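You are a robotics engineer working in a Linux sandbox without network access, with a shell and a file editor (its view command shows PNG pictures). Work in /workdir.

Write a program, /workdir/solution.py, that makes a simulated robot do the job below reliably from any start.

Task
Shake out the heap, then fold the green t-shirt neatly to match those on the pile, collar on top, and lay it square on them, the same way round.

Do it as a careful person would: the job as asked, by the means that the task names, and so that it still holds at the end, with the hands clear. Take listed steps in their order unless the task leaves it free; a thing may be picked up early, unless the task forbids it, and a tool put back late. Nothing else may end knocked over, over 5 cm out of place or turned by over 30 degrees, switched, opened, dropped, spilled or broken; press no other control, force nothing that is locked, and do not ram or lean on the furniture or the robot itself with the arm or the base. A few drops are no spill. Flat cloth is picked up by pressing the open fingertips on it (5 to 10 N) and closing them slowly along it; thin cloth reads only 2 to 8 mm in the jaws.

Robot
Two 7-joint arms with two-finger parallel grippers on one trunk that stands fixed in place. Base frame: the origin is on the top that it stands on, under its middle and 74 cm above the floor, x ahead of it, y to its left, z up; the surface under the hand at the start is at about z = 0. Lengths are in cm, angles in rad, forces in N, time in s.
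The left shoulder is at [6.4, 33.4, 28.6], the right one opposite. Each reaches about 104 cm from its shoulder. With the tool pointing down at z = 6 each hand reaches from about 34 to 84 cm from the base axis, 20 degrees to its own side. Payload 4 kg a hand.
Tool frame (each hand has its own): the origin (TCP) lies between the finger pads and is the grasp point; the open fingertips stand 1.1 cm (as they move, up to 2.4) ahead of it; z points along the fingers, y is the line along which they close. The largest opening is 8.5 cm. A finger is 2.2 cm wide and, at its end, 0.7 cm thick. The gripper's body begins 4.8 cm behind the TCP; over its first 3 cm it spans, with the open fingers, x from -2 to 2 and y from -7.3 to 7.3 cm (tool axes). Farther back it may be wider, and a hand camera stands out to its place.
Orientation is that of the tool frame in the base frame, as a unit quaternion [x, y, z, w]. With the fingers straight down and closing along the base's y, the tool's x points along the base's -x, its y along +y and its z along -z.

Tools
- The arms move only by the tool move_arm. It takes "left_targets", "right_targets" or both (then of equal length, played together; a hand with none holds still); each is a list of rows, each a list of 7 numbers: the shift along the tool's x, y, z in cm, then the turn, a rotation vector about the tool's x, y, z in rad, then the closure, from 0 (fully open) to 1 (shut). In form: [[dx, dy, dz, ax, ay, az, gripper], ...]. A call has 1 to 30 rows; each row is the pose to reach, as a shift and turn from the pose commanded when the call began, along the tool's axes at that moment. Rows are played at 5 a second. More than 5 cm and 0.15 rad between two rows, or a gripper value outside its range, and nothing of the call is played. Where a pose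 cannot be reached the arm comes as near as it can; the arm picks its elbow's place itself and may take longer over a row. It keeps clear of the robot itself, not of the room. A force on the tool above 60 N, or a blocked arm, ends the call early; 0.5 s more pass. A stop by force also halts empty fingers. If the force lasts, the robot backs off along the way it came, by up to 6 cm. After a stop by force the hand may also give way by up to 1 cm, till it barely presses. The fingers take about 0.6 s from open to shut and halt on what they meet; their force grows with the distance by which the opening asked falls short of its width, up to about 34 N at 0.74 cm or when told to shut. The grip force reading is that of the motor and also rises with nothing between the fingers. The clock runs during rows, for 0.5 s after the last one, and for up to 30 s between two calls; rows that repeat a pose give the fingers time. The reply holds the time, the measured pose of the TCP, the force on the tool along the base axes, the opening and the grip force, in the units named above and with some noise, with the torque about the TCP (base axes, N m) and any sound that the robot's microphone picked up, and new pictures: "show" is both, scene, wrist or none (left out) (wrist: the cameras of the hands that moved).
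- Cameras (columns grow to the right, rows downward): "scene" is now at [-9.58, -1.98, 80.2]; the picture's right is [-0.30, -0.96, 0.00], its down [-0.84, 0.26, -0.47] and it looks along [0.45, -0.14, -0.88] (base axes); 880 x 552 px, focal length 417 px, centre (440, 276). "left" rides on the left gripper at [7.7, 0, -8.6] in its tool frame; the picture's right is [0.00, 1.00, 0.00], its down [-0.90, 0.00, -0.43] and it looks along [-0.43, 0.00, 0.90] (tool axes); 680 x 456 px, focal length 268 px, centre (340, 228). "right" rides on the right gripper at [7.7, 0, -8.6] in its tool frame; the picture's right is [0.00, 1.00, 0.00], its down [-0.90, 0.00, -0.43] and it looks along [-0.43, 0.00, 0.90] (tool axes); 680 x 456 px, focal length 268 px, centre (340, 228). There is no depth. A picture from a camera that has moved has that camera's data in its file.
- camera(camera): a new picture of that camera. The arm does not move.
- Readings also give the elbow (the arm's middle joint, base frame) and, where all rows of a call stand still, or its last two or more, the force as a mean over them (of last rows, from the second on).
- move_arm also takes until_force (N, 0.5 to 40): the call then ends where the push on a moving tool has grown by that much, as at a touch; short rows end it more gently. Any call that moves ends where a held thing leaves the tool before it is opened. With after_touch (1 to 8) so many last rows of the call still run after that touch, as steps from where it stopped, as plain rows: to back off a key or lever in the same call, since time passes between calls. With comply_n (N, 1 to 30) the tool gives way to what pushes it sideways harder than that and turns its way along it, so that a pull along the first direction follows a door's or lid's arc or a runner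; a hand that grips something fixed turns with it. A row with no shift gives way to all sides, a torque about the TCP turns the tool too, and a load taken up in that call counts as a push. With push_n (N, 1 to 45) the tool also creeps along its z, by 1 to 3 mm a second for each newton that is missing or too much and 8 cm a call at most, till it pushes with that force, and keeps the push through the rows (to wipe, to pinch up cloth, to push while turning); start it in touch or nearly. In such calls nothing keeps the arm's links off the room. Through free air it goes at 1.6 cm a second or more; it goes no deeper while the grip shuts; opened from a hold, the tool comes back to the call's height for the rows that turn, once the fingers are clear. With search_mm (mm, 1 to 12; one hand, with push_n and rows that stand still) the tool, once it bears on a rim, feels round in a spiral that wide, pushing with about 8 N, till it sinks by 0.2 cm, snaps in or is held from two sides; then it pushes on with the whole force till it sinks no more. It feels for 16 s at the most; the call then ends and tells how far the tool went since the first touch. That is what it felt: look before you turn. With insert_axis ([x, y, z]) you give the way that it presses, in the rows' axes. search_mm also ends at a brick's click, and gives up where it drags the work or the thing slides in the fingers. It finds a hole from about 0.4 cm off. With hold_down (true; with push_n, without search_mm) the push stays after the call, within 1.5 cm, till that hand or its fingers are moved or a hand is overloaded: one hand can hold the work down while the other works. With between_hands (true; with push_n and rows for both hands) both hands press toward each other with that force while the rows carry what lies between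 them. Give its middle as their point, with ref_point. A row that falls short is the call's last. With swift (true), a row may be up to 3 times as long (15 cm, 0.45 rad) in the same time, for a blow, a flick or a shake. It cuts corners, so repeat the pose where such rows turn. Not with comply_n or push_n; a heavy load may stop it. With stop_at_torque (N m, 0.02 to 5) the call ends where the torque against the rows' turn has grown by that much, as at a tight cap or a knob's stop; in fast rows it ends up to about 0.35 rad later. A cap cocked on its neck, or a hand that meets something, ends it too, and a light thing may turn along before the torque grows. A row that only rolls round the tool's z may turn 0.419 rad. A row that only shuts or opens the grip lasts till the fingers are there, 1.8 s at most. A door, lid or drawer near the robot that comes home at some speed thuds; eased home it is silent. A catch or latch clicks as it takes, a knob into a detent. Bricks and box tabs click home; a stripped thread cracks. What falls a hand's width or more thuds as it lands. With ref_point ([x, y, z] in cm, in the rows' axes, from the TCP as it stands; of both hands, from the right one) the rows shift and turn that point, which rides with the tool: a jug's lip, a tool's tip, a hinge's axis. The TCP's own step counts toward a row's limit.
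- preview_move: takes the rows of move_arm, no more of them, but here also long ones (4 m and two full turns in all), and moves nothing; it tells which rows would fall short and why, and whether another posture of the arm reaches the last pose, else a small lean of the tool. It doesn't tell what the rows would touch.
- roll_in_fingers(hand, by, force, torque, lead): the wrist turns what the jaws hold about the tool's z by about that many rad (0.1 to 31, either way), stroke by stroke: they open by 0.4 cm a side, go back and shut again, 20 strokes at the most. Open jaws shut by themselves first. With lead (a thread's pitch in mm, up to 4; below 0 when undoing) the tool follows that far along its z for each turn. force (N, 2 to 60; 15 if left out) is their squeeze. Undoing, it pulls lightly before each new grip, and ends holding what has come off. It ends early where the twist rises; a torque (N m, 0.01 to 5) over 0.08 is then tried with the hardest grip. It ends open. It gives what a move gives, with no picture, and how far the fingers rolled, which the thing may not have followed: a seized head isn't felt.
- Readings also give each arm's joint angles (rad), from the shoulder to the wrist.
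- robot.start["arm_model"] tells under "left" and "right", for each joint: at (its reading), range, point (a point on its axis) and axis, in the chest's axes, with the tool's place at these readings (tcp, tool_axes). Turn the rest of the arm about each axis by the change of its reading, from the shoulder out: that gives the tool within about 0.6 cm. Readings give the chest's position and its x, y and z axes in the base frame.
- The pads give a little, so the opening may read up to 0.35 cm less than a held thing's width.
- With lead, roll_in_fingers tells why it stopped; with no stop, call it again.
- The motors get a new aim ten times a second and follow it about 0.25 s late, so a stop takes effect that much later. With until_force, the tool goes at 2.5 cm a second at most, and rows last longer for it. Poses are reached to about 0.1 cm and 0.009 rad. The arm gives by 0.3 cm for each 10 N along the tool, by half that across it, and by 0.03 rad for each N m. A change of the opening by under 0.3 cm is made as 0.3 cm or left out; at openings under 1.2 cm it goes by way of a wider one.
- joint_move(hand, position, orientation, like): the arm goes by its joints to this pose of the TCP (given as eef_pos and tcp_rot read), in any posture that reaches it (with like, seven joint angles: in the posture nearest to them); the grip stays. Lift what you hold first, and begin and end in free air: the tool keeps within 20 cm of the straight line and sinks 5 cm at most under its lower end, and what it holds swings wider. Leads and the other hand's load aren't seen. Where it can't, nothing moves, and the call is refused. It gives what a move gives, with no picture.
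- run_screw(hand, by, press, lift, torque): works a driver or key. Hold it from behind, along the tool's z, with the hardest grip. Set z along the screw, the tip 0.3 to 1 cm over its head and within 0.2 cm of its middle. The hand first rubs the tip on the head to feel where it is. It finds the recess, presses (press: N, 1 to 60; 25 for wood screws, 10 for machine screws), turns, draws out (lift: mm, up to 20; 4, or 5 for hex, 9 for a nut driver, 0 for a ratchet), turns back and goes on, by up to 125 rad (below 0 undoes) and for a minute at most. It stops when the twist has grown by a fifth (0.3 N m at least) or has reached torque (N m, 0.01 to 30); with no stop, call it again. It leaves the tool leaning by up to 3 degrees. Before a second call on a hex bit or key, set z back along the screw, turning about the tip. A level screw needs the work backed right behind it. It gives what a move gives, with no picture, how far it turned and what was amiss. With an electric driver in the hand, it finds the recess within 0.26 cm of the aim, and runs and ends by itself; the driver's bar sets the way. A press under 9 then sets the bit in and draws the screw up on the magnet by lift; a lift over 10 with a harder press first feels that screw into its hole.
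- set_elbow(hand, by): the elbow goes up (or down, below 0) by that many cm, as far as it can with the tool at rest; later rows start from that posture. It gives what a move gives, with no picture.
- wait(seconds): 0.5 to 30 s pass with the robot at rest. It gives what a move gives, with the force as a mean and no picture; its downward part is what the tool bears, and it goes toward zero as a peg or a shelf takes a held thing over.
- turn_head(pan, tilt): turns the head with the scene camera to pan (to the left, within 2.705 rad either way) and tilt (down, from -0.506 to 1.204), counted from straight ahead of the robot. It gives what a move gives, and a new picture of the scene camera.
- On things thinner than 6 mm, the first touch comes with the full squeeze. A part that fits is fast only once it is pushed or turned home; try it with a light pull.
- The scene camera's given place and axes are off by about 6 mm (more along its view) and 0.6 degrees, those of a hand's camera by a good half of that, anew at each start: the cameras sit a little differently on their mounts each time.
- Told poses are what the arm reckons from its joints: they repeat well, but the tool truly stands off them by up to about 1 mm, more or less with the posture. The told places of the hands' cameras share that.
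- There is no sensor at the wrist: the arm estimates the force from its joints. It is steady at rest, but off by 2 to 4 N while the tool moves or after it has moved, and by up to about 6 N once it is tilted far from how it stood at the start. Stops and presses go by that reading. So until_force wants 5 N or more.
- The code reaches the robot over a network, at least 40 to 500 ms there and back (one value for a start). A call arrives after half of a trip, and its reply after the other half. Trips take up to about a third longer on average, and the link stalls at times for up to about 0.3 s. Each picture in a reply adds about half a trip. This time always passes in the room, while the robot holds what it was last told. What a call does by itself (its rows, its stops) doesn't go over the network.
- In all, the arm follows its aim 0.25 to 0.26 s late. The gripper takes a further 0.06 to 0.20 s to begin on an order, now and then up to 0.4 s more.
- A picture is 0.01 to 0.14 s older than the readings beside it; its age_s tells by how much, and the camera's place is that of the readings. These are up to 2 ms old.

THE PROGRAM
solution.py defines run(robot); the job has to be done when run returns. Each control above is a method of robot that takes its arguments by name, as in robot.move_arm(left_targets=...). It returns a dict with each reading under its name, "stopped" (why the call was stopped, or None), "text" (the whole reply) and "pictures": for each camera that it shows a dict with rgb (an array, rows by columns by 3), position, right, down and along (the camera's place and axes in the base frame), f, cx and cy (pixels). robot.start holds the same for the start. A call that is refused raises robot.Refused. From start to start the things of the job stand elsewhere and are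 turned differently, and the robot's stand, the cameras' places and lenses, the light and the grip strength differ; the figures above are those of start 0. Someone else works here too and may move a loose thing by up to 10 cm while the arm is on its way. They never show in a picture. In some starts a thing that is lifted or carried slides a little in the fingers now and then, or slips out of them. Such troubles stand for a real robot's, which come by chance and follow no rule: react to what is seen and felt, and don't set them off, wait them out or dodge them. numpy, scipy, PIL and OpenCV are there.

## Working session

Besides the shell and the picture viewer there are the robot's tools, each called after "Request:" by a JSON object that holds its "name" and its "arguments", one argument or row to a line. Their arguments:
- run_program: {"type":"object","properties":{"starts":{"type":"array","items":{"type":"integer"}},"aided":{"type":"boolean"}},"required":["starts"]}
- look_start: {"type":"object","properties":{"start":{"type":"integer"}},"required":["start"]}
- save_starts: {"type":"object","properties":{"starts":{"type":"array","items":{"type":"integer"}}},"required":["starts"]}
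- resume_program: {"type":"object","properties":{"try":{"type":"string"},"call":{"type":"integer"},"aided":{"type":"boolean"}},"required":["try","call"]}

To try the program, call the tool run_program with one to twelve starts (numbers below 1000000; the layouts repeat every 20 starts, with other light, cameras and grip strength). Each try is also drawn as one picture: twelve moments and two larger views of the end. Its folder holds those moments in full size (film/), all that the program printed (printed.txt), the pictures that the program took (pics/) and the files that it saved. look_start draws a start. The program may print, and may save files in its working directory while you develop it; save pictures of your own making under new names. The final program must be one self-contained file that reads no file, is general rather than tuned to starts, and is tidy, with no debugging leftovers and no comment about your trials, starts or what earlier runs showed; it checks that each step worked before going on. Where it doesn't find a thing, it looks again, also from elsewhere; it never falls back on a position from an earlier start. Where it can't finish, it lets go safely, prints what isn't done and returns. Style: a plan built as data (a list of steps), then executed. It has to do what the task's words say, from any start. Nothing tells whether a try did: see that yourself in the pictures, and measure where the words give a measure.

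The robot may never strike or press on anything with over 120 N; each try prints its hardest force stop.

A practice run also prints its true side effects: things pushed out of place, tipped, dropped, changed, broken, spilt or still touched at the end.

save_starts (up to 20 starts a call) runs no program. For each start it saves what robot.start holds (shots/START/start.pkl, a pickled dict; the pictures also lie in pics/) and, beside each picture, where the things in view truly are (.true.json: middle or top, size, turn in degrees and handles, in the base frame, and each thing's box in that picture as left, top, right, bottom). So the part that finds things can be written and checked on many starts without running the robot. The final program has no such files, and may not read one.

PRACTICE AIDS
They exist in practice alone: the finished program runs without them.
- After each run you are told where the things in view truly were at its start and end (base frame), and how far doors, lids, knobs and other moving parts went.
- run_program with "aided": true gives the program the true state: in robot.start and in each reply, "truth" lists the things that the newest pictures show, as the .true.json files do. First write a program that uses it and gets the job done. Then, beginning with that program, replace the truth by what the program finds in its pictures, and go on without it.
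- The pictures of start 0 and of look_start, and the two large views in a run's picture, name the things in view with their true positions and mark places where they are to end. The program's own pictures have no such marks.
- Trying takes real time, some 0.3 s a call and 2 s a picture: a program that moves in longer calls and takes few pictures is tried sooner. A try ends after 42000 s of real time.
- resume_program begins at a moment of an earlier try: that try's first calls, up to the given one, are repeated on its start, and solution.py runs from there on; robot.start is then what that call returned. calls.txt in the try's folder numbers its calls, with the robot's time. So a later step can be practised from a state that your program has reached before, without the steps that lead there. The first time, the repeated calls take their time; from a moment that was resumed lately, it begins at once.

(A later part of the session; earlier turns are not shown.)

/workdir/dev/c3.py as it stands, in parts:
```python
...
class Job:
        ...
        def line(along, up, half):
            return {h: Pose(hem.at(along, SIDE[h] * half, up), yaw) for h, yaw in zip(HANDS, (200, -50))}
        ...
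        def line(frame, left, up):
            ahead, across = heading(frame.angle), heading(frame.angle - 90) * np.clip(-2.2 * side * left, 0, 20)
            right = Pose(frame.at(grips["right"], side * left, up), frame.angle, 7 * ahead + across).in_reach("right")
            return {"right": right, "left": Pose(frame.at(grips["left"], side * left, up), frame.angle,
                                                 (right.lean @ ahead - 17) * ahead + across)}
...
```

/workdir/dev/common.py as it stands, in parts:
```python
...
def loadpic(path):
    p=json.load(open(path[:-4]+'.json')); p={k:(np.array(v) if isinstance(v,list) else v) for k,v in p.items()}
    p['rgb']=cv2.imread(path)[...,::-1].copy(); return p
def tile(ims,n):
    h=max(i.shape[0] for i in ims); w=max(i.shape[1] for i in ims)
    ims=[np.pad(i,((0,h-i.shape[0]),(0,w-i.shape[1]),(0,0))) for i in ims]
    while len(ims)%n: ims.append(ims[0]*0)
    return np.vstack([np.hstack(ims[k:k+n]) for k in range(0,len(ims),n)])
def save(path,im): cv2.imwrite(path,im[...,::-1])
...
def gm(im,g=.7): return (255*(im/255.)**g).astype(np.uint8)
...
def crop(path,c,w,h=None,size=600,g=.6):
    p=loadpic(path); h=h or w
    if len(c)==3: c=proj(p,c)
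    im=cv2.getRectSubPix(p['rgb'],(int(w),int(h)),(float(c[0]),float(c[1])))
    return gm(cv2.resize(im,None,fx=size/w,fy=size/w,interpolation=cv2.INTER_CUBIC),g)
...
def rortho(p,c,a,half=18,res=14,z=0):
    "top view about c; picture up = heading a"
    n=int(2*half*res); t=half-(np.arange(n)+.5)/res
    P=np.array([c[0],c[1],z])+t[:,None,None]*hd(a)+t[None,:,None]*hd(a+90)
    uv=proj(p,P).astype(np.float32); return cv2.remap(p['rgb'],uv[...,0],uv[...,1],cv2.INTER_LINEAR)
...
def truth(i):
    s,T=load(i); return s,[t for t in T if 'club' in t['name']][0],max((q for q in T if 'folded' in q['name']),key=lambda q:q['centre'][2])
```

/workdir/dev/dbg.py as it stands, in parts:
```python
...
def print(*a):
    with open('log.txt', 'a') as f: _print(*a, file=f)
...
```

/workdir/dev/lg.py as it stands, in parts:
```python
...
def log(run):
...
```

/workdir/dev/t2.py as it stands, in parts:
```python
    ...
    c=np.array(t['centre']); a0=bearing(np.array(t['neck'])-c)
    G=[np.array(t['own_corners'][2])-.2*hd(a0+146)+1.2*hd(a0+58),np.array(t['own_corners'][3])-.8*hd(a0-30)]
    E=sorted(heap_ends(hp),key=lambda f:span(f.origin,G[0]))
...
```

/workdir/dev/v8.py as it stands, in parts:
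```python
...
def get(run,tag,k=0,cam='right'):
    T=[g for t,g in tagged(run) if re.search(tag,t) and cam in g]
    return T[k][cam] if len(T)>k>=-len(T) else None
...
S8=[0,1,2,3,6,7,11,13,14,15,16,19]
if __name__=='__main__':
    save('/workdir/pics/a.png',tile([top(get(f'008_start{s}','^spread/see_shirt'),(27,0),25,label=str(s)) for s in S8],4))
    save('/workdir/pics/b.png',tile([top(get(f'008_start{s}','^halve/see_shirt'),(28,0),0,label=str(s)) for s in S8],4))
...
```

View /workdir/pics/a.png

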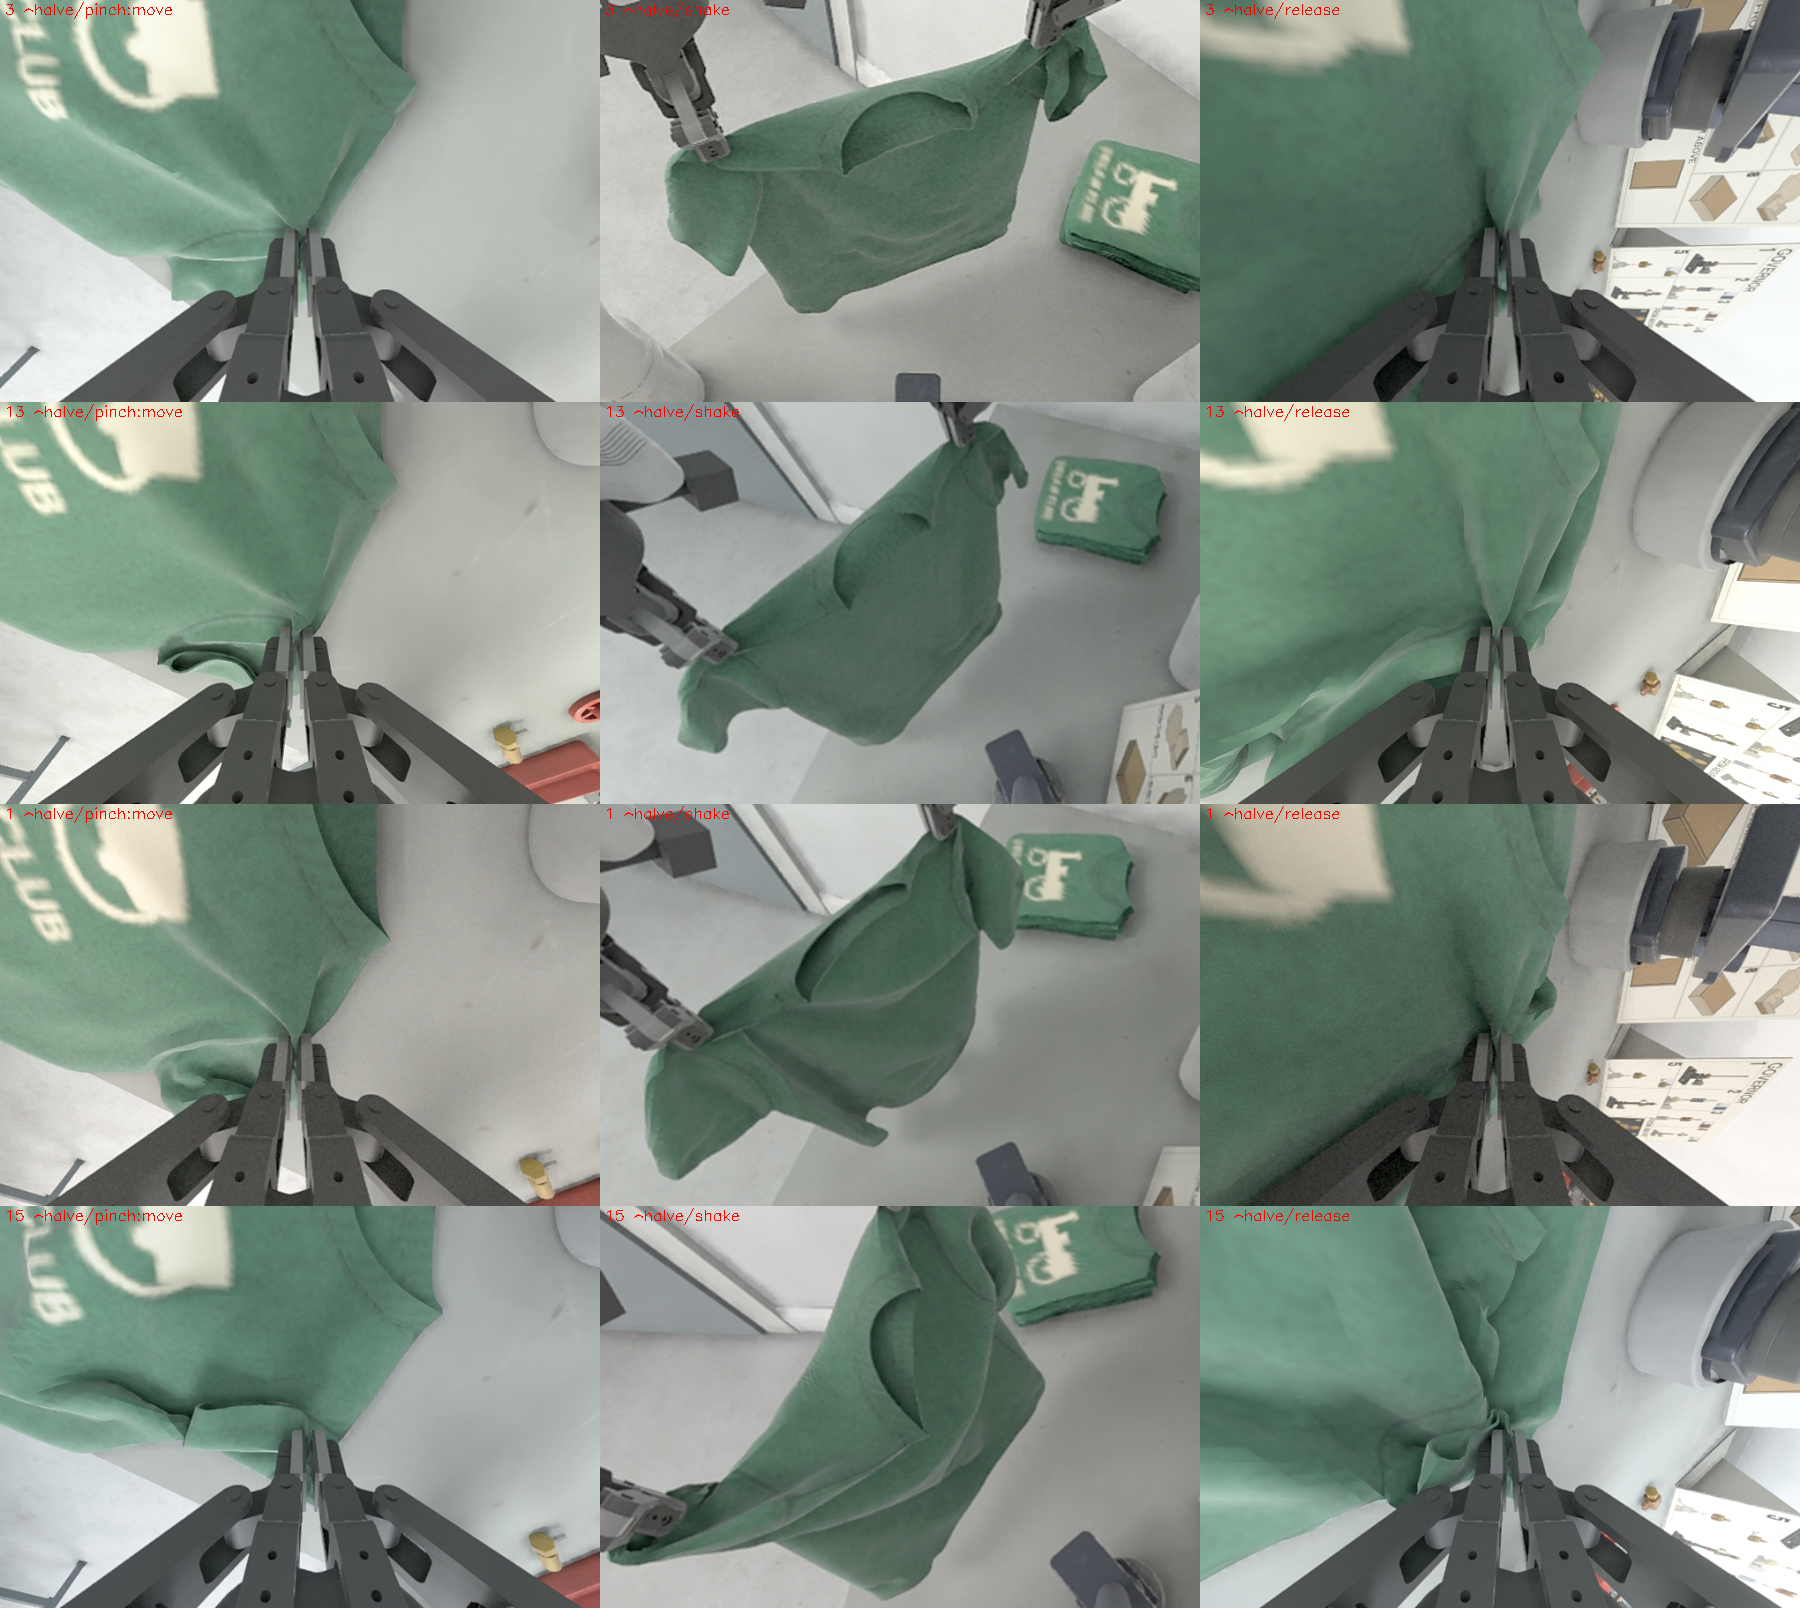

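```bash
cd /workdir/dev; cat > t.py <<'E'
from v8 import *
ims=[]
for s in (13,3):
    r=f'008_start{s}'; _,sh,pl=truth(s); c=np.array(pl['centre'])
    for tag,k,cam in (('^stack/pinch:move',0,'left'),('^stack/pinch:move',0,'right'),('^stack:move',0,'scene'),('^stack:move',1,'scene'),('^stack:move',1,'left'),('^stack/release',0,'scene'),('^stack/release',0,'left'),('^stack/release',0,'right')):
        p=get(r,tag,k,cam)
        im=gm(loadpic(p)['rgb'],.6) if cam!='scene' else crop(p,c+[0,0,8],260,174,size=680)
        im=cv2.resize(im,(480,322)); cv2.putText(im,f'{s} {tag} {cam}',(4,14),0,.5,(255,0,0),1); ims.append(im)
save('/workdir/pics/a.png',tile(ims,4))
E
python3 t.py;  sed -n '/^#61/,/^#66/p' ../runs/008_start13/log.txt | cut -c1-250;  sed -n '/^#61/,/^#66/p' ../runs/008_start3/log.txt | cut -c1-250
```

```text
#61 stack/pinch move_arm rows=13 t=178.1 real=3338  
    l p=[24.98, 15.25, 5.74] F=[-0.3, -0.1, -1.6] w=0.44 g=31.2 q=[0.52, 0.47, -0.07, 2.36, -0.3, 0.43, -0.75] 
    r p=[12.96, 9.38, 5.71] F=[0.2, 0.1, -0.6] w=0.68 g=4.4 q=[1.5, 0.61, 0.02, 1.97, 0.2, 0.5, -1.2]
    T [20.8, 4.4, 1.2] [[17.9, -12.4, 0.2], [6.8, 13.8, 0.7], [12.7, 22.2, 0.4], [30.1, -12.8, 1.0]] [11.8, 1.0, 1.5] 0.49
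#62 stack move_arm rows=18 t=183.1 real=3696  
    l p=[37.09, -19.58, 44.63] F=[-1.2, 0.4, -1.3] w=0.44 g=30.6 q=[0.85, 0.57, 0.0, 0.72, -0.37, 1.6, -1.81] 
    r p=[29.82, -30.43, 44.81] F=[-0.2, 0.4, -1.1] w=0.64 g=3.5 q=[1.22, -0.15, 1.01, 1.49, 0.04, 1.88, 0.69]
    T [31.8, -26.5, 31.9] [[24.6, -33.7, 18.7], [24.4, -31.9, 35.4], [26.5, -24.5, 30.2], [31.8, -26.2, 11.8]] [26.5, -34.8, 35.0] 0.1
#63 stack move_arm rows=9 t=186.1 real=3867  
    l p=[51.15, -30.88, 26.63] F=[-0.8, 0.7, -1.4] w=0.4 g=30.8 q=[0.96, 0.87, 0.12, 0.76, -0.2, 1.03, -1.76] 
    r p=[43.05, -41.45, 26.6] F=[1.2, -0.7, -0.5] w=0.64 g=3.2 q=[1.18, -0.15, 1.26, 2.11, 0.32, 0.74, 0.81]
    T [45.6, -37.2, 15.1] [[34.1, -40.7, 6.4], [39.5, -42.8, 16.6], [42.2, -36.1, 11.9], [37.5, -29.7, 7.6]] [42.0, -47.1, 17.2] 0.18
#64 stack/release move_arm rows=12 t=189.8 real=4042  
    l p=[37.98, -20.6, 11.27] F=[-0.6, -0.7, 0.0] w=0.4 g=30.6 q=[0.96, 0.87, 0.04, 1.16, -0.26, 1.07, -1.72] 
    r p=[30.04, -31.17, 11.29] F=[0.0, 0.1, -0.7] w=0.44 g=31.3 q=[2.17, -0.32, 2.11, 2.49, 0.41, 0.47, 0.52]
    T [38.7, -31.8, 7.9] [[33.9, -40.8, 6.4], [32.2, -37.8, 6.4], [40.2, -34.3, 7.5], [36.7, -29.4, 6.5]] [32.0, -39.7, 7.7] 0.25
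#65 stack/release move_arm rows=7 t=193.2 real=4105  
    l p=[38.16, -20.7, 26.33] F=[-1.0, 0.5, -0.8] w=3.52 g=0.0 q=[0.96, 0.77, 0.06, 0.87, -0.24, 1.46, -1.8] 
    r p=[30.19, -31.11, 26.33] F=[-0.3, 1.1, -0.4] w=3.56 g=0.0 q=[1.32, -0.24, 1.15, 2.09, 0.13, 1.2, 0.67]
    T [38.8, -31.9, 7.8] [[33.9, -40.8, 6.4], [32.4, -37.9, 6.4], [40.2, -34.3, 7.4], [36.7, -29.4, 6.5]] [32.2, -39.9, 7.6] 0.27
#66 inspect move_arm rows=3 t=194.8 real=4109  
#61 stack/pinch move_arm rows=13 t=165.8 real=2980  
    l p=[25.36, 14.77, 5.73] F=[0.9, 1.0, -1.0] w=0.44 g=20.8 q=[0.53, 0.47, -0.06, 2.35, -0.3, 0.42, -0.75] 
    r p=[13.49, 9.15, 5.66] F=[-2.6, 1.2, -2.0] w=0.37 g=5.6 q=[1.47, 0.61, 0.01, 1.98, 0.21, 0.49, -1.19]
    T [21.3, 3.7, 0.9] [[20.8, -14.6, 0.4], [6.4, 13.1, 0.2], [11.9, 22.8, 0.7], [26.9, -16.2, 1.4]] [10.6, 0.6, 0.4] 0.5
#62 stack move_arm rows=19 t=170.7 real=3167  
    l p=[28.4, -21.04, 43.96] F=[-0.5, 0.6, -1.0] w=0.41 g=21.0 q=[1.09, 0.53, 0.06, 0.76, -0.25, 1.64, -2.33] 
    r p=[24.81, -33.61, 43.99] F=[0.2, 1.3, 2.1] w=0.37 g=6.0 q=[1.54, -0.41, 1.12, 1.57, 0.12, 2.0, 0.78]
    T [26.4, -26.4, 28.4] [[26.1, -25.7, 11.0], [22.4, -25.0, 24.0], [22.6, -28.7, 27.7], [26.6, -31.3, 11.2]] [22.4, -39.5, 33.9] 0.12
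#63 stack move_arm rows=9 t=173.4 real=3277  
    l p=[45.06, -26.75, 25.93] F=[-1.4, 0.0, 0.2] w=0.41 g=21.2 q=[1.11, 0.75, 0.18, 0.98, -0.05, 1.03, -2.23] 
    r p=[40.85, -39.31, 26.0] F=[-3.1, 1.4, -1.8] w=0.37 g=5.4 q=[1.43, -0.52, 1.2, 2.17, 0.71, 0.92, 0.69]
    T [41.4, -31.0, 12.7] [[29.9, -25.8, 6.6], [37.5, -29.1, 9.1], [40.2, -34.7, 9.3], [29.4, -32.1, 6.8]] [40.5, -45.2, 15.6] 0.23
#64 stack/release move_arm rows=12 t=177.0 real=3467  
    l p=[29.07, -21.53, 10.57] F=[-0.8, 1.4, 0.6] w=0.41 g=20.7 q=[1.1, 0.76, 0.03, 1.44, -0.25, 0.81, -2.18] 
    r p=[25.38, -34.11, 10.58] F=[-1.7, 0.6, -1.3] w=0.31 g=4.8 q=[1.9, -0.63, 1.76, 2.48, 0.72, 0.78, 0.53]
    T [34.9, -28.9, 8.0] [[29.7, -25.8, 6.4], [36.4, -29.5, 7.4], [38.2, -34.2, 8.4], [28.7, -32.7, 7.0]] [29.8, -42.0, 6.4] 0.27
#65 stack/release move_arm rows=7 t=179.3 real=3562  
    l p=[29.17, -21.4, 25.62] F=[-1.6, 0.4, -0.7] w=3.47 g=0.0 q=[1.12, 0.6, 0.06, 1.22, -0.22, 1.18, -2.25] 
    r p=[25.51, -34.04, 25.54] F=[-0.4, 0.5, 0.1] w=3.54 g=0.0 q=[1.53, -0.55, 1.18, 2.14, 0.33, 1.36, 0.72]
    T [35.1, -29.0, 8.0] [[29.8, -25.7, 6.4], [36.4, -29.6, 7.4], [38.3, -34.3, 8.2], [28.8, -32.6, 7.0]] [29.9, -42.1, 6.4] 0.28
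#66 inspect move_arm rows=3 t=180.7 real=3566  
```

View /workdir/pics/a.png

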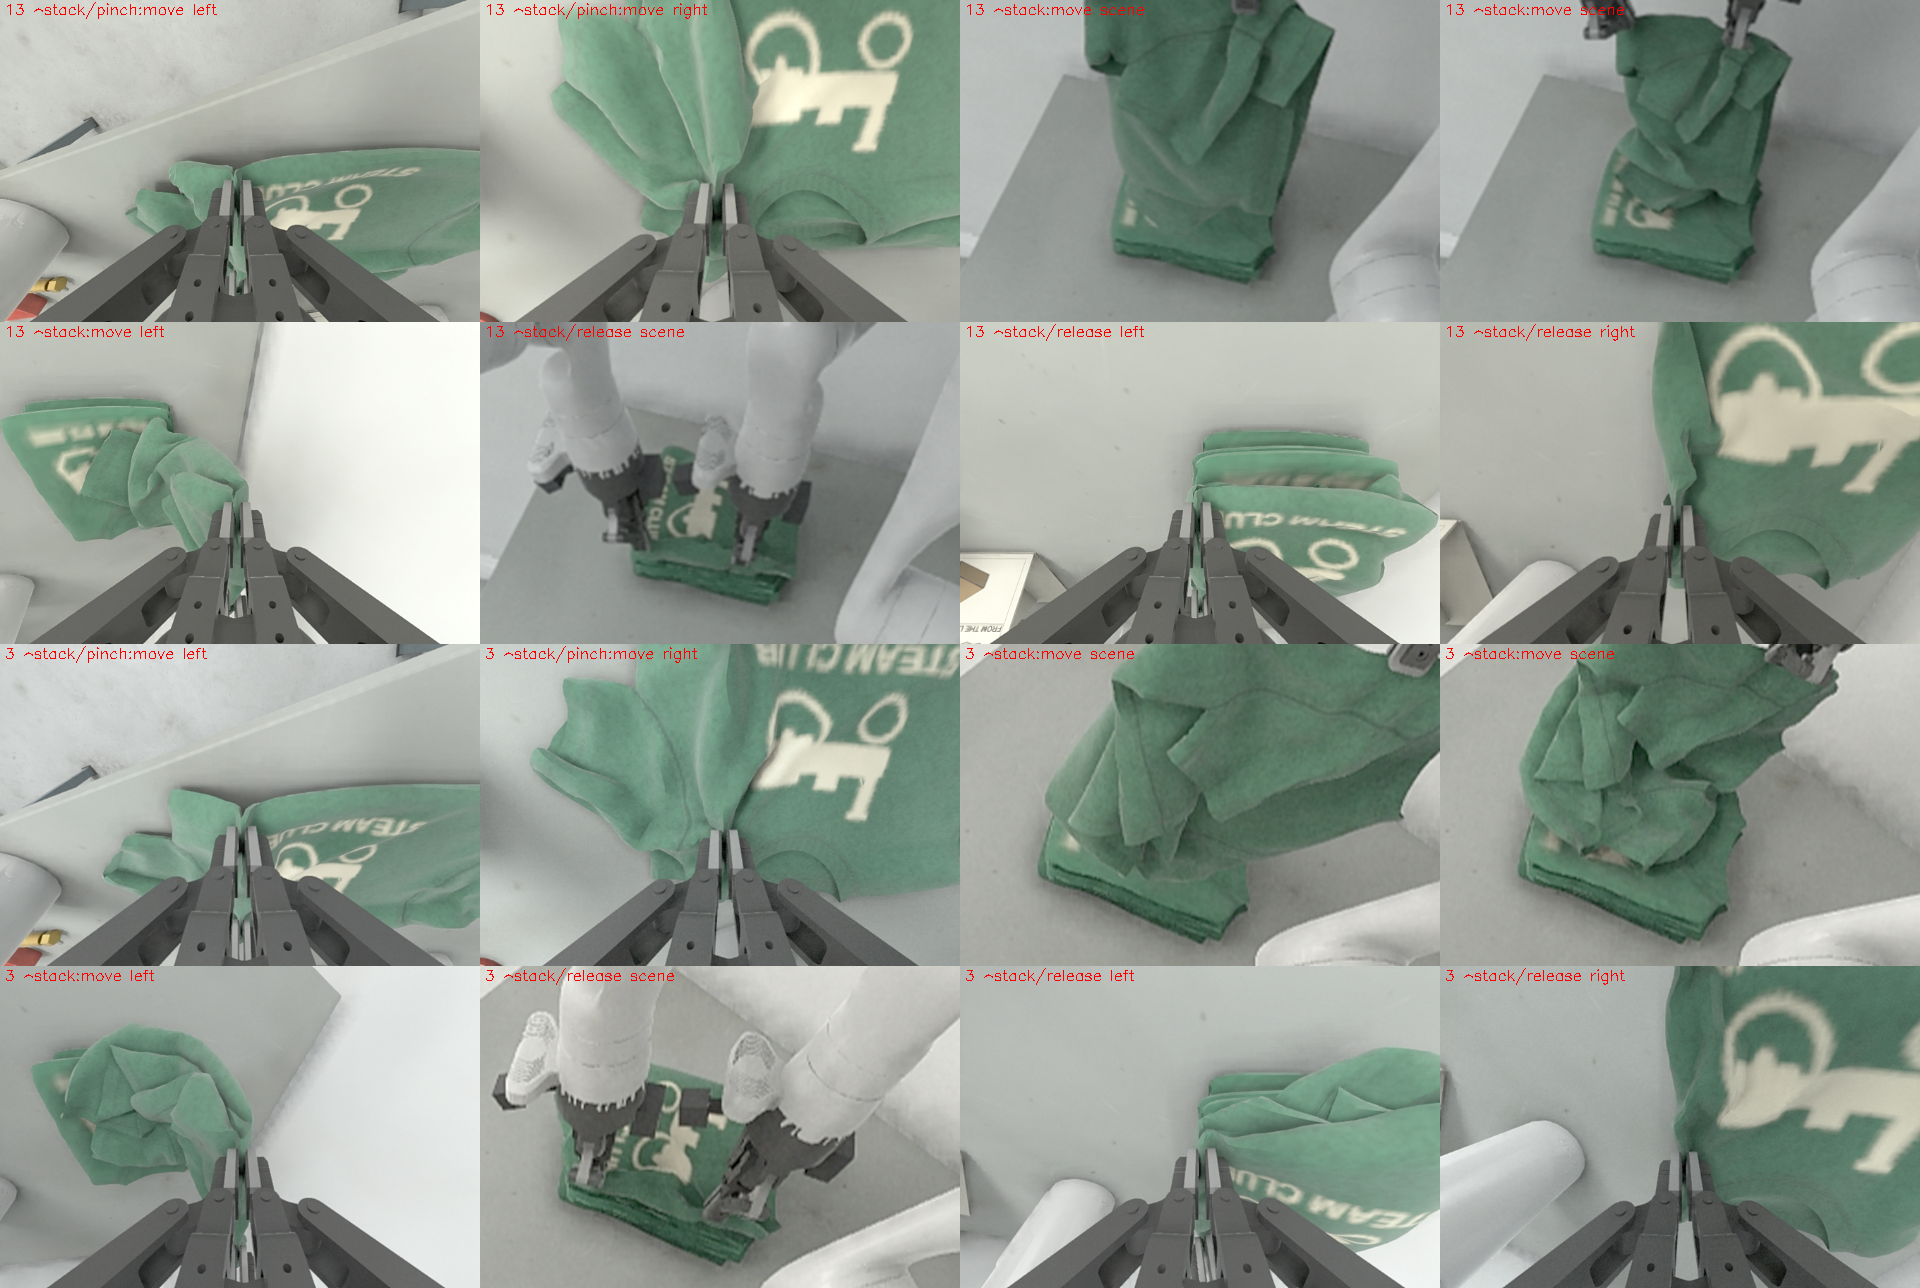

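```bash
cd /workdir/dev; cat > t.py <<'E'
from lg import *
for s in S8:
    L=log(f'008_start{s}')
    print('==',s)
    out=''
    for e in L:
        if e['name']=='move_arm' and 'l' in e and 'r' in e:
            if e['tag'].endswith('pinch'): out+='\n  '+e['tag'][:14].ljust(15)
            if e['l']['w']<2: out+=f"[{e['l']['w']:.2f}/{e['l']['g']:.0f} {e['r']['w']:.2f}/{e['r']['g']:.0f}] "
    print(out[1:])
E
python3 t.py | grep -v 'check_half' ; grep -h '^    !' ../runs/008_start*/log.txt | sed 's/[0-9.-]\+/N/g' | sort | uniq -c | sort -rn | cut -c1-260 | head -20
```

```text
== 0
  shake_out/pinc [0.29/11 0.29/6] [0.29/12 0.29/6] [0.29/12 0.29/6] [0.29/12 0.29/6] [0.29/11 0.29/5] 
  spread/pinch   [0.38/10 0.45/34] [0.38/10 0.38/34] [0.38/10 0.38/34] [0.38/10 0.38/34] [0.38/9 0.38/34] 
  halve/pinch    [0.32/34 0.32/6] [0.32/35 0.29/5] [0.32/34 0.29/5] [0.32/34 0.29/5] [0.32/34 0.29/5] 
  stack/pinch    [0.19/27 0.35/12] [0.19/27 0.35/12] [0.26/27 0.35/11] [0.19/27 0.35/11] 
== 1
  shake_out/pinc [0.29/31 0.32/13] [0.29/30 0.32/12] [0.29/31 0.32/12] [0.29/30 0.32/12] [0.29/30 0.32/11] 
  spread/pinch   [0.43/11 0.35/29] [0.41/11 0.35/29] [0.41/10 0.35/29] [0.41/11 0.35/29] [0.41/10 0.35/29] 
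  halve/pinch    [0.32/39 0.23/10] [0.32/39 0.23/10] [0.32/39 0.23/11] [0.32/40 0.23/10] [0.32/39 0.23/10] 
== 2
  shake_out/pinc [0.43/18 0.29/12] [0.43/18 0.29/13] [0.43/18 0.29/12] [0.43/18 0.29/12] [0.41/17 0.29/12] 
  spread/pinch   [0.43/25 0.41/8] [0.43/26 0.41/9] [0.43/25 0.41/8] [0.43/26 0.41/8] [0.43/26 0.41/8] 
  halve/pinch    [0.36/25 0.29/5] [0.36/26 0.29/4] [0.36/26 0.29/4] [0.36/26 0.29/5] [0.36/26 0.29/4] 
  stack/pinch    
== 3
  shake_out/pinc [0.37/15 0.27/14] [0.37/15 0.24/13] [0.37/15 0.24/13] [0.37/15 0.24/14] [0.37/15 0.24/14] 
  spread/pinch   [0.24/5 0.31/21] [0.24/5 0.31/21] [0.24/5 0.31/21] [0.24/5 0.31/21] [0.24/5 0.31/21] 
  halve/pinch    [0.41/8 0.41/21] [0.37/7 0.41/21] [0.37/7 0.41/21] [0.37/7 0.41/21] [0.37/6 0.37/21] 
  stack/pinch    [0.44/21 0.37/6] [0.41/21 0.37/6] [0.41/21 0.37/5] [0.41/21 0.31/5] 
== 6
  shake_out/pinc [0.44/29 0.27/19] [0.44/29 0.24/19] [0.44/29 0.24/19] [0.44/29 0.24/19] [0.44/29 0.24/20] 
  spread/pinch   [0.32/10 0.32/8] [0.32/10 0.32/8] [0.32/10 0.32/7] [0.32/10 0.32/8] [0.32/10 0.32/8] 
  halve/pinch    [0.27/10 0.27/6] [0.27/10 0.27/6] [0.27/10 0.27/6] [0.27/10 0.27/6] [0.27/10 0.27/6] 
  stack/pinch    
== 7
  shake_out/pinc [0.28/41 0.32/19] [0.28/40 0.28/18] [0.28/41 0.28/18] [0.28/41 0.28/18] [0.28/40 0.28/18] 
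  spread/pinch   [0.32/18 0.32/41] [0.28/18 0.32/41] [0.28/18 0.32/41] [0.28/18 0.32/41] [0.28/18 0.32/41] 
  halve/pinch    [0.32/40 0.32/15] [0.32/41 0.32/16] [0.32/41 0.32/16] [0.32/41 0.32/16] [0.32/41 0.32/15] 
  stack/pinch    [0.36/41 0.36/41] [0.36/41 0.32/41] [0.36/41 0.32/42] [0.36/41 0.32/41] 
== 11
  shake_out/pinc [0.40/35 0.36/8] [0.40/35 0.32/6] [0.40/35 0.28/5] [0.40/35 0.28/6] [0.40/35 0.28/4] 
  spread/pinch   [0.36/11 0.48/22] [0.36/10 0.48/22] [0.36/10 0.48/22] [0.36/10 0.48/22] [0.36/11 0.48/22] 
  halve/pinch    [0.36/9 0.24/11] [0.36/9 0.24/11] [0.36/10 0.24/10] [0.36/10 0.24/11] [0.32/9 0.24/10] 
  stack/pinch    [0.40/23 0.00/24] 
  stack/pinch    [0.40/35 0.00/27] 
== 13
  shake_out/pinc [0.29/10 0.40/9] [0.29/11 0.40/9] [0.29/11 0.40/9] [0.29/11 0.40/9] [0.29/10 0.35/9] 
  spread/pinch   [0.24/16 0.24/15] [0.24/16 0.24/15] [0.24/16 0.24/15] [0.24/16 0.24/15] [0.24/15 0.24/15] 
  halve/pinch    [0.33/31 0.40/8] [0.33/31 0.40/7] [0.33/31 0.40/7] [0.33/31 0.40/6] [0.33/31 0.40/6] 
  stack/pinch    [0.44/31 0.68/4] [0.44/31 0.64/4] [0.40/31 0.64/3] [0.40/31 0.44/31] 
== 14
  shake_out/pinc [0.36/8 0.36/8] [0.36/8 0.31/6] [0.39/9 0.31/6] [0.36/7 0.28/6] [0.36/8 0.28/5] 
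  spread/pinch   [0.36/9 0.48/36] [0.36/8 0.48/36] [0.36/9 0.48/36] [0.36/8 0.48/36] [0.36/9 0.48/36] 
  halve/pinch    [0.36/8 0.25/7] [0.36/8 0.25/8] [0.36/9 0.25/8] [0.36/9 0.25/8] [0.36/9 0.25/8] 
  stack/pinch    [0.36/35 0.36/12] [0.31/36 0.36/11] [0.31/36 0.36/11] [0.31/36 0.36/11] 
== 15
  shake_out/pinc [0.33/33 0.30/16] [0.33/33 0.22/15] [0.37/33 0.22/15] [0.33/33 0.22/15] [0.33/33 0.22/15] 
  spread/pinch   [0.37/33 0.37/6] [0.37/33 0.37/6] [0.37/33 0.37/5] [0.37/33 0.37/6] [0.37/32 0.37/6] 
  halve/pinch    [0.37/33 0.22/8] [0.37/32 0.22/9] [0.37/33 0.22/8] [0.37/33 0.22/9] [0.37/33 0.22/9] 
  stack/pinch    [0.18/16 0.41/33] [0.18/16 0.41/33] 
== 16
  shake_out/pinc [0.29/12 0.40/5] [0.29/12 0.40/6] [0.29/12 0.40/6] [0.29/12 0.40/5] [0.29/12 0.36/6] 
  spread/pinch   [0.43/15 0.36/26] [0.40/26 0.36/26] [0.40/26 0.36/26] [0.40/26 0.36/26] [0.40/26 0.36/26] 
  halve/pinch    [0.36/10 0.36/5] [0.36/11 0.36/5] [0.36/10 0.36/6] [0.36/10 0.36/5] [0.36/10 0.36/5] 
  stack/pinch    [0.43/26 0.32/17] [0.43/25 0.32/17] [0.43/26 0.32/18] [0.43/26 0.32/18] 
== 19
  shake_out/pinc [0.33/33 0.36/13] [0.33/34 0.33/13] [0.33/34 0.33/12] [0.33/34 0.33/12] [0.33/34 0.33/13] 
  spread/pinch   [0.36/34 0.26/4] [0.36/34 0.26/3] [0.36/34 0.26/4] [0.36/34 0.26/4] [0.36/34 0.26/3] 
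  halve/pinch    [0.26/7 0.23/13] [0.23/7 0.23/12] [0.23/7 0.23/12] [0.23/7 0.23/13] [0.26/8 0.23/12] 
  stack/pinch    
    272     ! taken
      2     ! stops so far: N, the hardest at N N
      2     ! stops so far: N
      2     ! stopped in row N (right hand): the force on the tool changed by as much as was asked; the commanded pose now lies on the row's line, as far along as the tool got
      2     ! stopped in row N (right hand): the arm was blocked (hand on the other arm); the commanded pose is now the measured one
      2     ! stopped in row N (left hand): the force on the tool passed its limit at N N (the readings are from after the stop) (hand on the other arm); the commanded pose is now the measured one
      2     ! stopped in row N (left hand): the force on the tool changed by as much as was asked; the commanded pose now lies on the row's line, as far along as the tool got
      1     ! left hand out of reach, approached as far as the arm can: row N (row N: the arm would meet the other arm; short by N cm and N rad)
```

```bash
cd /workdir/dev; cat > t.py <<'E'
from v8 import *
ims=[]
for s in (15,13,7,0):
    r=f'008_start{s}'
    for tag,k,cam,c in (('^shake_out/pinch:cam',0,'left',0),('^shake_out/pinch:move',0,'left',0),('^shake_out/shake',0,'scene',(31,1,30)),('^spread/shake',0,'scene',(23,0,22))):
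        p=get(r,tag,k,cam)
        im=gm(loadpic(p)['rgb'],.6) if cam!='scene' else crop(p,c,440,295,size=680)
        im=cv2.resize(im,(460,308)); cv2.putText(im,f'{s} {tag} {cam}',(4,14),0,.5,(255,0,0),1); ims.append(im)
save('/workdir/pics/a.png',tile(ims,4))
E
python3 t.py
```

```text
(no output)
```

View /workdir/pics/a.png

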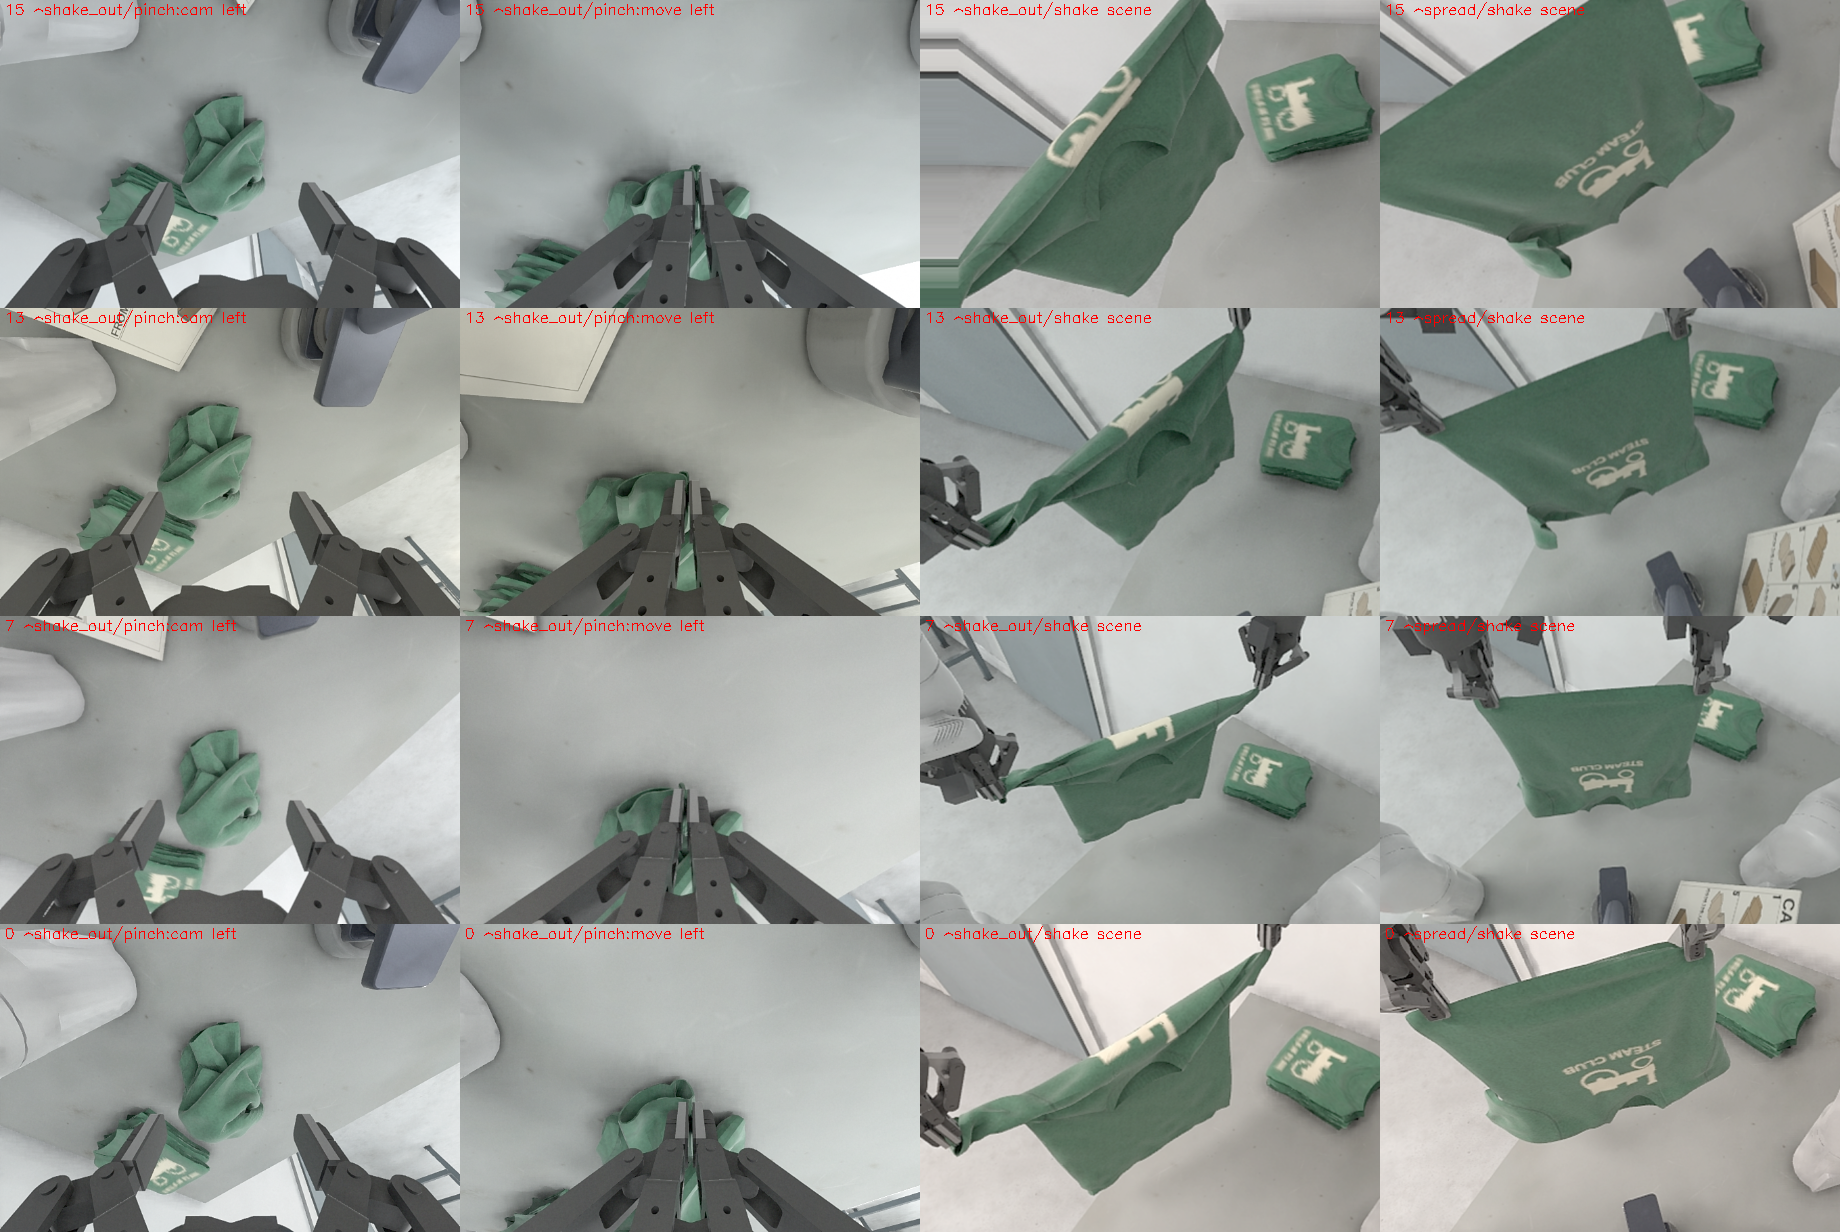

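```bash
cd /workdir/dev; cat > t.py <<'E'
from lg import *
ims=[]
for s in S8:
    r=f'008_start{s}'; _,sh,pl=truth(s); K=np.array(sh['own_corners']); a=np.degrees(np.arctan2(*(K[3]-K[2])[1::-1]))
    g=[l for l in open(f'/workdir/runs/{r}/log.txt') if l.startswith('G1')][0]
    P=[(np.array(eval(m[0])),float(m[1])) for m in re.findall(r'tip=array\((\[.*?\])\), yaw=([-\d.]+)',g)]
    L=log(r); Kk=[e for e in L if e['tag']=='shake_out/shake'][0]
    f=lambda p,k:np.round([(p-k)@hd(a),(p-k)@hd(a+90)],1)
    tipL,tipR=Kk['l']['p']-[0,0,2.4],Kk['r']['p']-[0,0,2.4]
    print(s,'L',f(P[0][0],K[2]),round((P[0][1]-a)%360),'R',f(P[1][0],K[3]),round((P[1][1]-a+180)%360-180),'hem z',Kk['k'][:2,2],'corner from tip',np.round(Kk['k'][2]-tipL,1),np.round(Kk['k'][3]-tipR,1))
    c=(K[2]+K[3])/2; im=gm(rortho(loadpic(get(r,'^shake_out/look')),c,a+90,15,14,.4),.6)
    for k in K[2:]: cv2.circle(im,rpx(k,c,a+90,15,14),4,(255,0,0),-1)
    for p,y in P:
        for sg in(-1,1): cv2.line(im,rpx(p+sg*1.6*hd(y+90)-1.1*hd(y),c,a+90,15,14),rpx(p+sg*1.6*hd(y+90)+1.1*hd(y),c,a+90,15,14),(0,0,255),2)
    cv2.putText(im,str(s),(4,34+40),0,.6,(255,0,0),2); ims.append(im[50:-50])
save('/workdir/pics/a.png',tile(ims,4))
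E
python3 t.py
```

```text
0 L [-0.1 -0.4] 185 R [0.8 0.2] 13 hem z [ 9.2 10.1] corner from tip [-0.5  0.6 -0.9] [-0.2 -0.2 -1.3]
1 L [-0.4 -0.3] 185 R [0.8 0.3] 14 hem z [13.5 13.6] corner from tip [ 0.8  0.2 -0.1] [-1.1  0.9 -0.6]
2 L [ 0.2 -0.7] 202 R [1.1 0.2] 14 hem z [ 9.7 11. ] corner from tip [0.1 0.  0.5] [-0.4  0.2 -1. ]
3 L [-0.  -0.6] 171 R [0.9 0.2] 14 hem z [ 9.9 10.9] corner from tip [0.2 0.1 0.5] [ 0.1  0.5 -1.4]
6 L [-0.2 -0.7] 186 R [0.8 0.1] 15 hem z [13.4 13.8] corner from tip [0.5 0.3 1. ] [-0.1  0.2 -0.9]
7 L [-0.2 -0.5] 186 R [0.9 0.3] 14 hem z [11.  12.4] corner from tip [0.5 0.2 0.6] [-0.9  1.4 -0.5]
11 L [-0.1 -1.1] 187 R [0.5 0. ] 15 hem z [10.  11.3] corner from tip [0.1 0.2 0.5] [ 0.1  0.1 -0.4]
13 L [-0.4 -0.4] 201 R [1.  0.3] 14 hem z [13.4 13.7] corner from tip [ 0.2 -0.4 -1.3] [-0.9  1.   0.3]
14 L [-0.2 -0.5] 187 R [0.7 0.3] 14 hem z [ 9.5 10. ] corner from tip [0.6 0.2 0.4] [ 0.1  1.  -1. ]
15 L [ 0.  -0.6] 187 R [0.8 0.4] -30 hem z [14.9 14.6] corner from tip [0.4 0.2 0.4] [ 0.2  3.  -7. ]
16 L [-0.  -0.5] 186 R [1.1 0.2] -16 hem z [11.2 11.5] corner from tip [-0.1  0.2 -1. ] [-0.3  0.4  0.4]
19 L [ 0.  -0.8] 157 R [0.5 0.3] 15 hem z [12.2 13.9] corner from tip [-0.5  0.  -0.6] [-0.3 -1.2 -1.3]
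```

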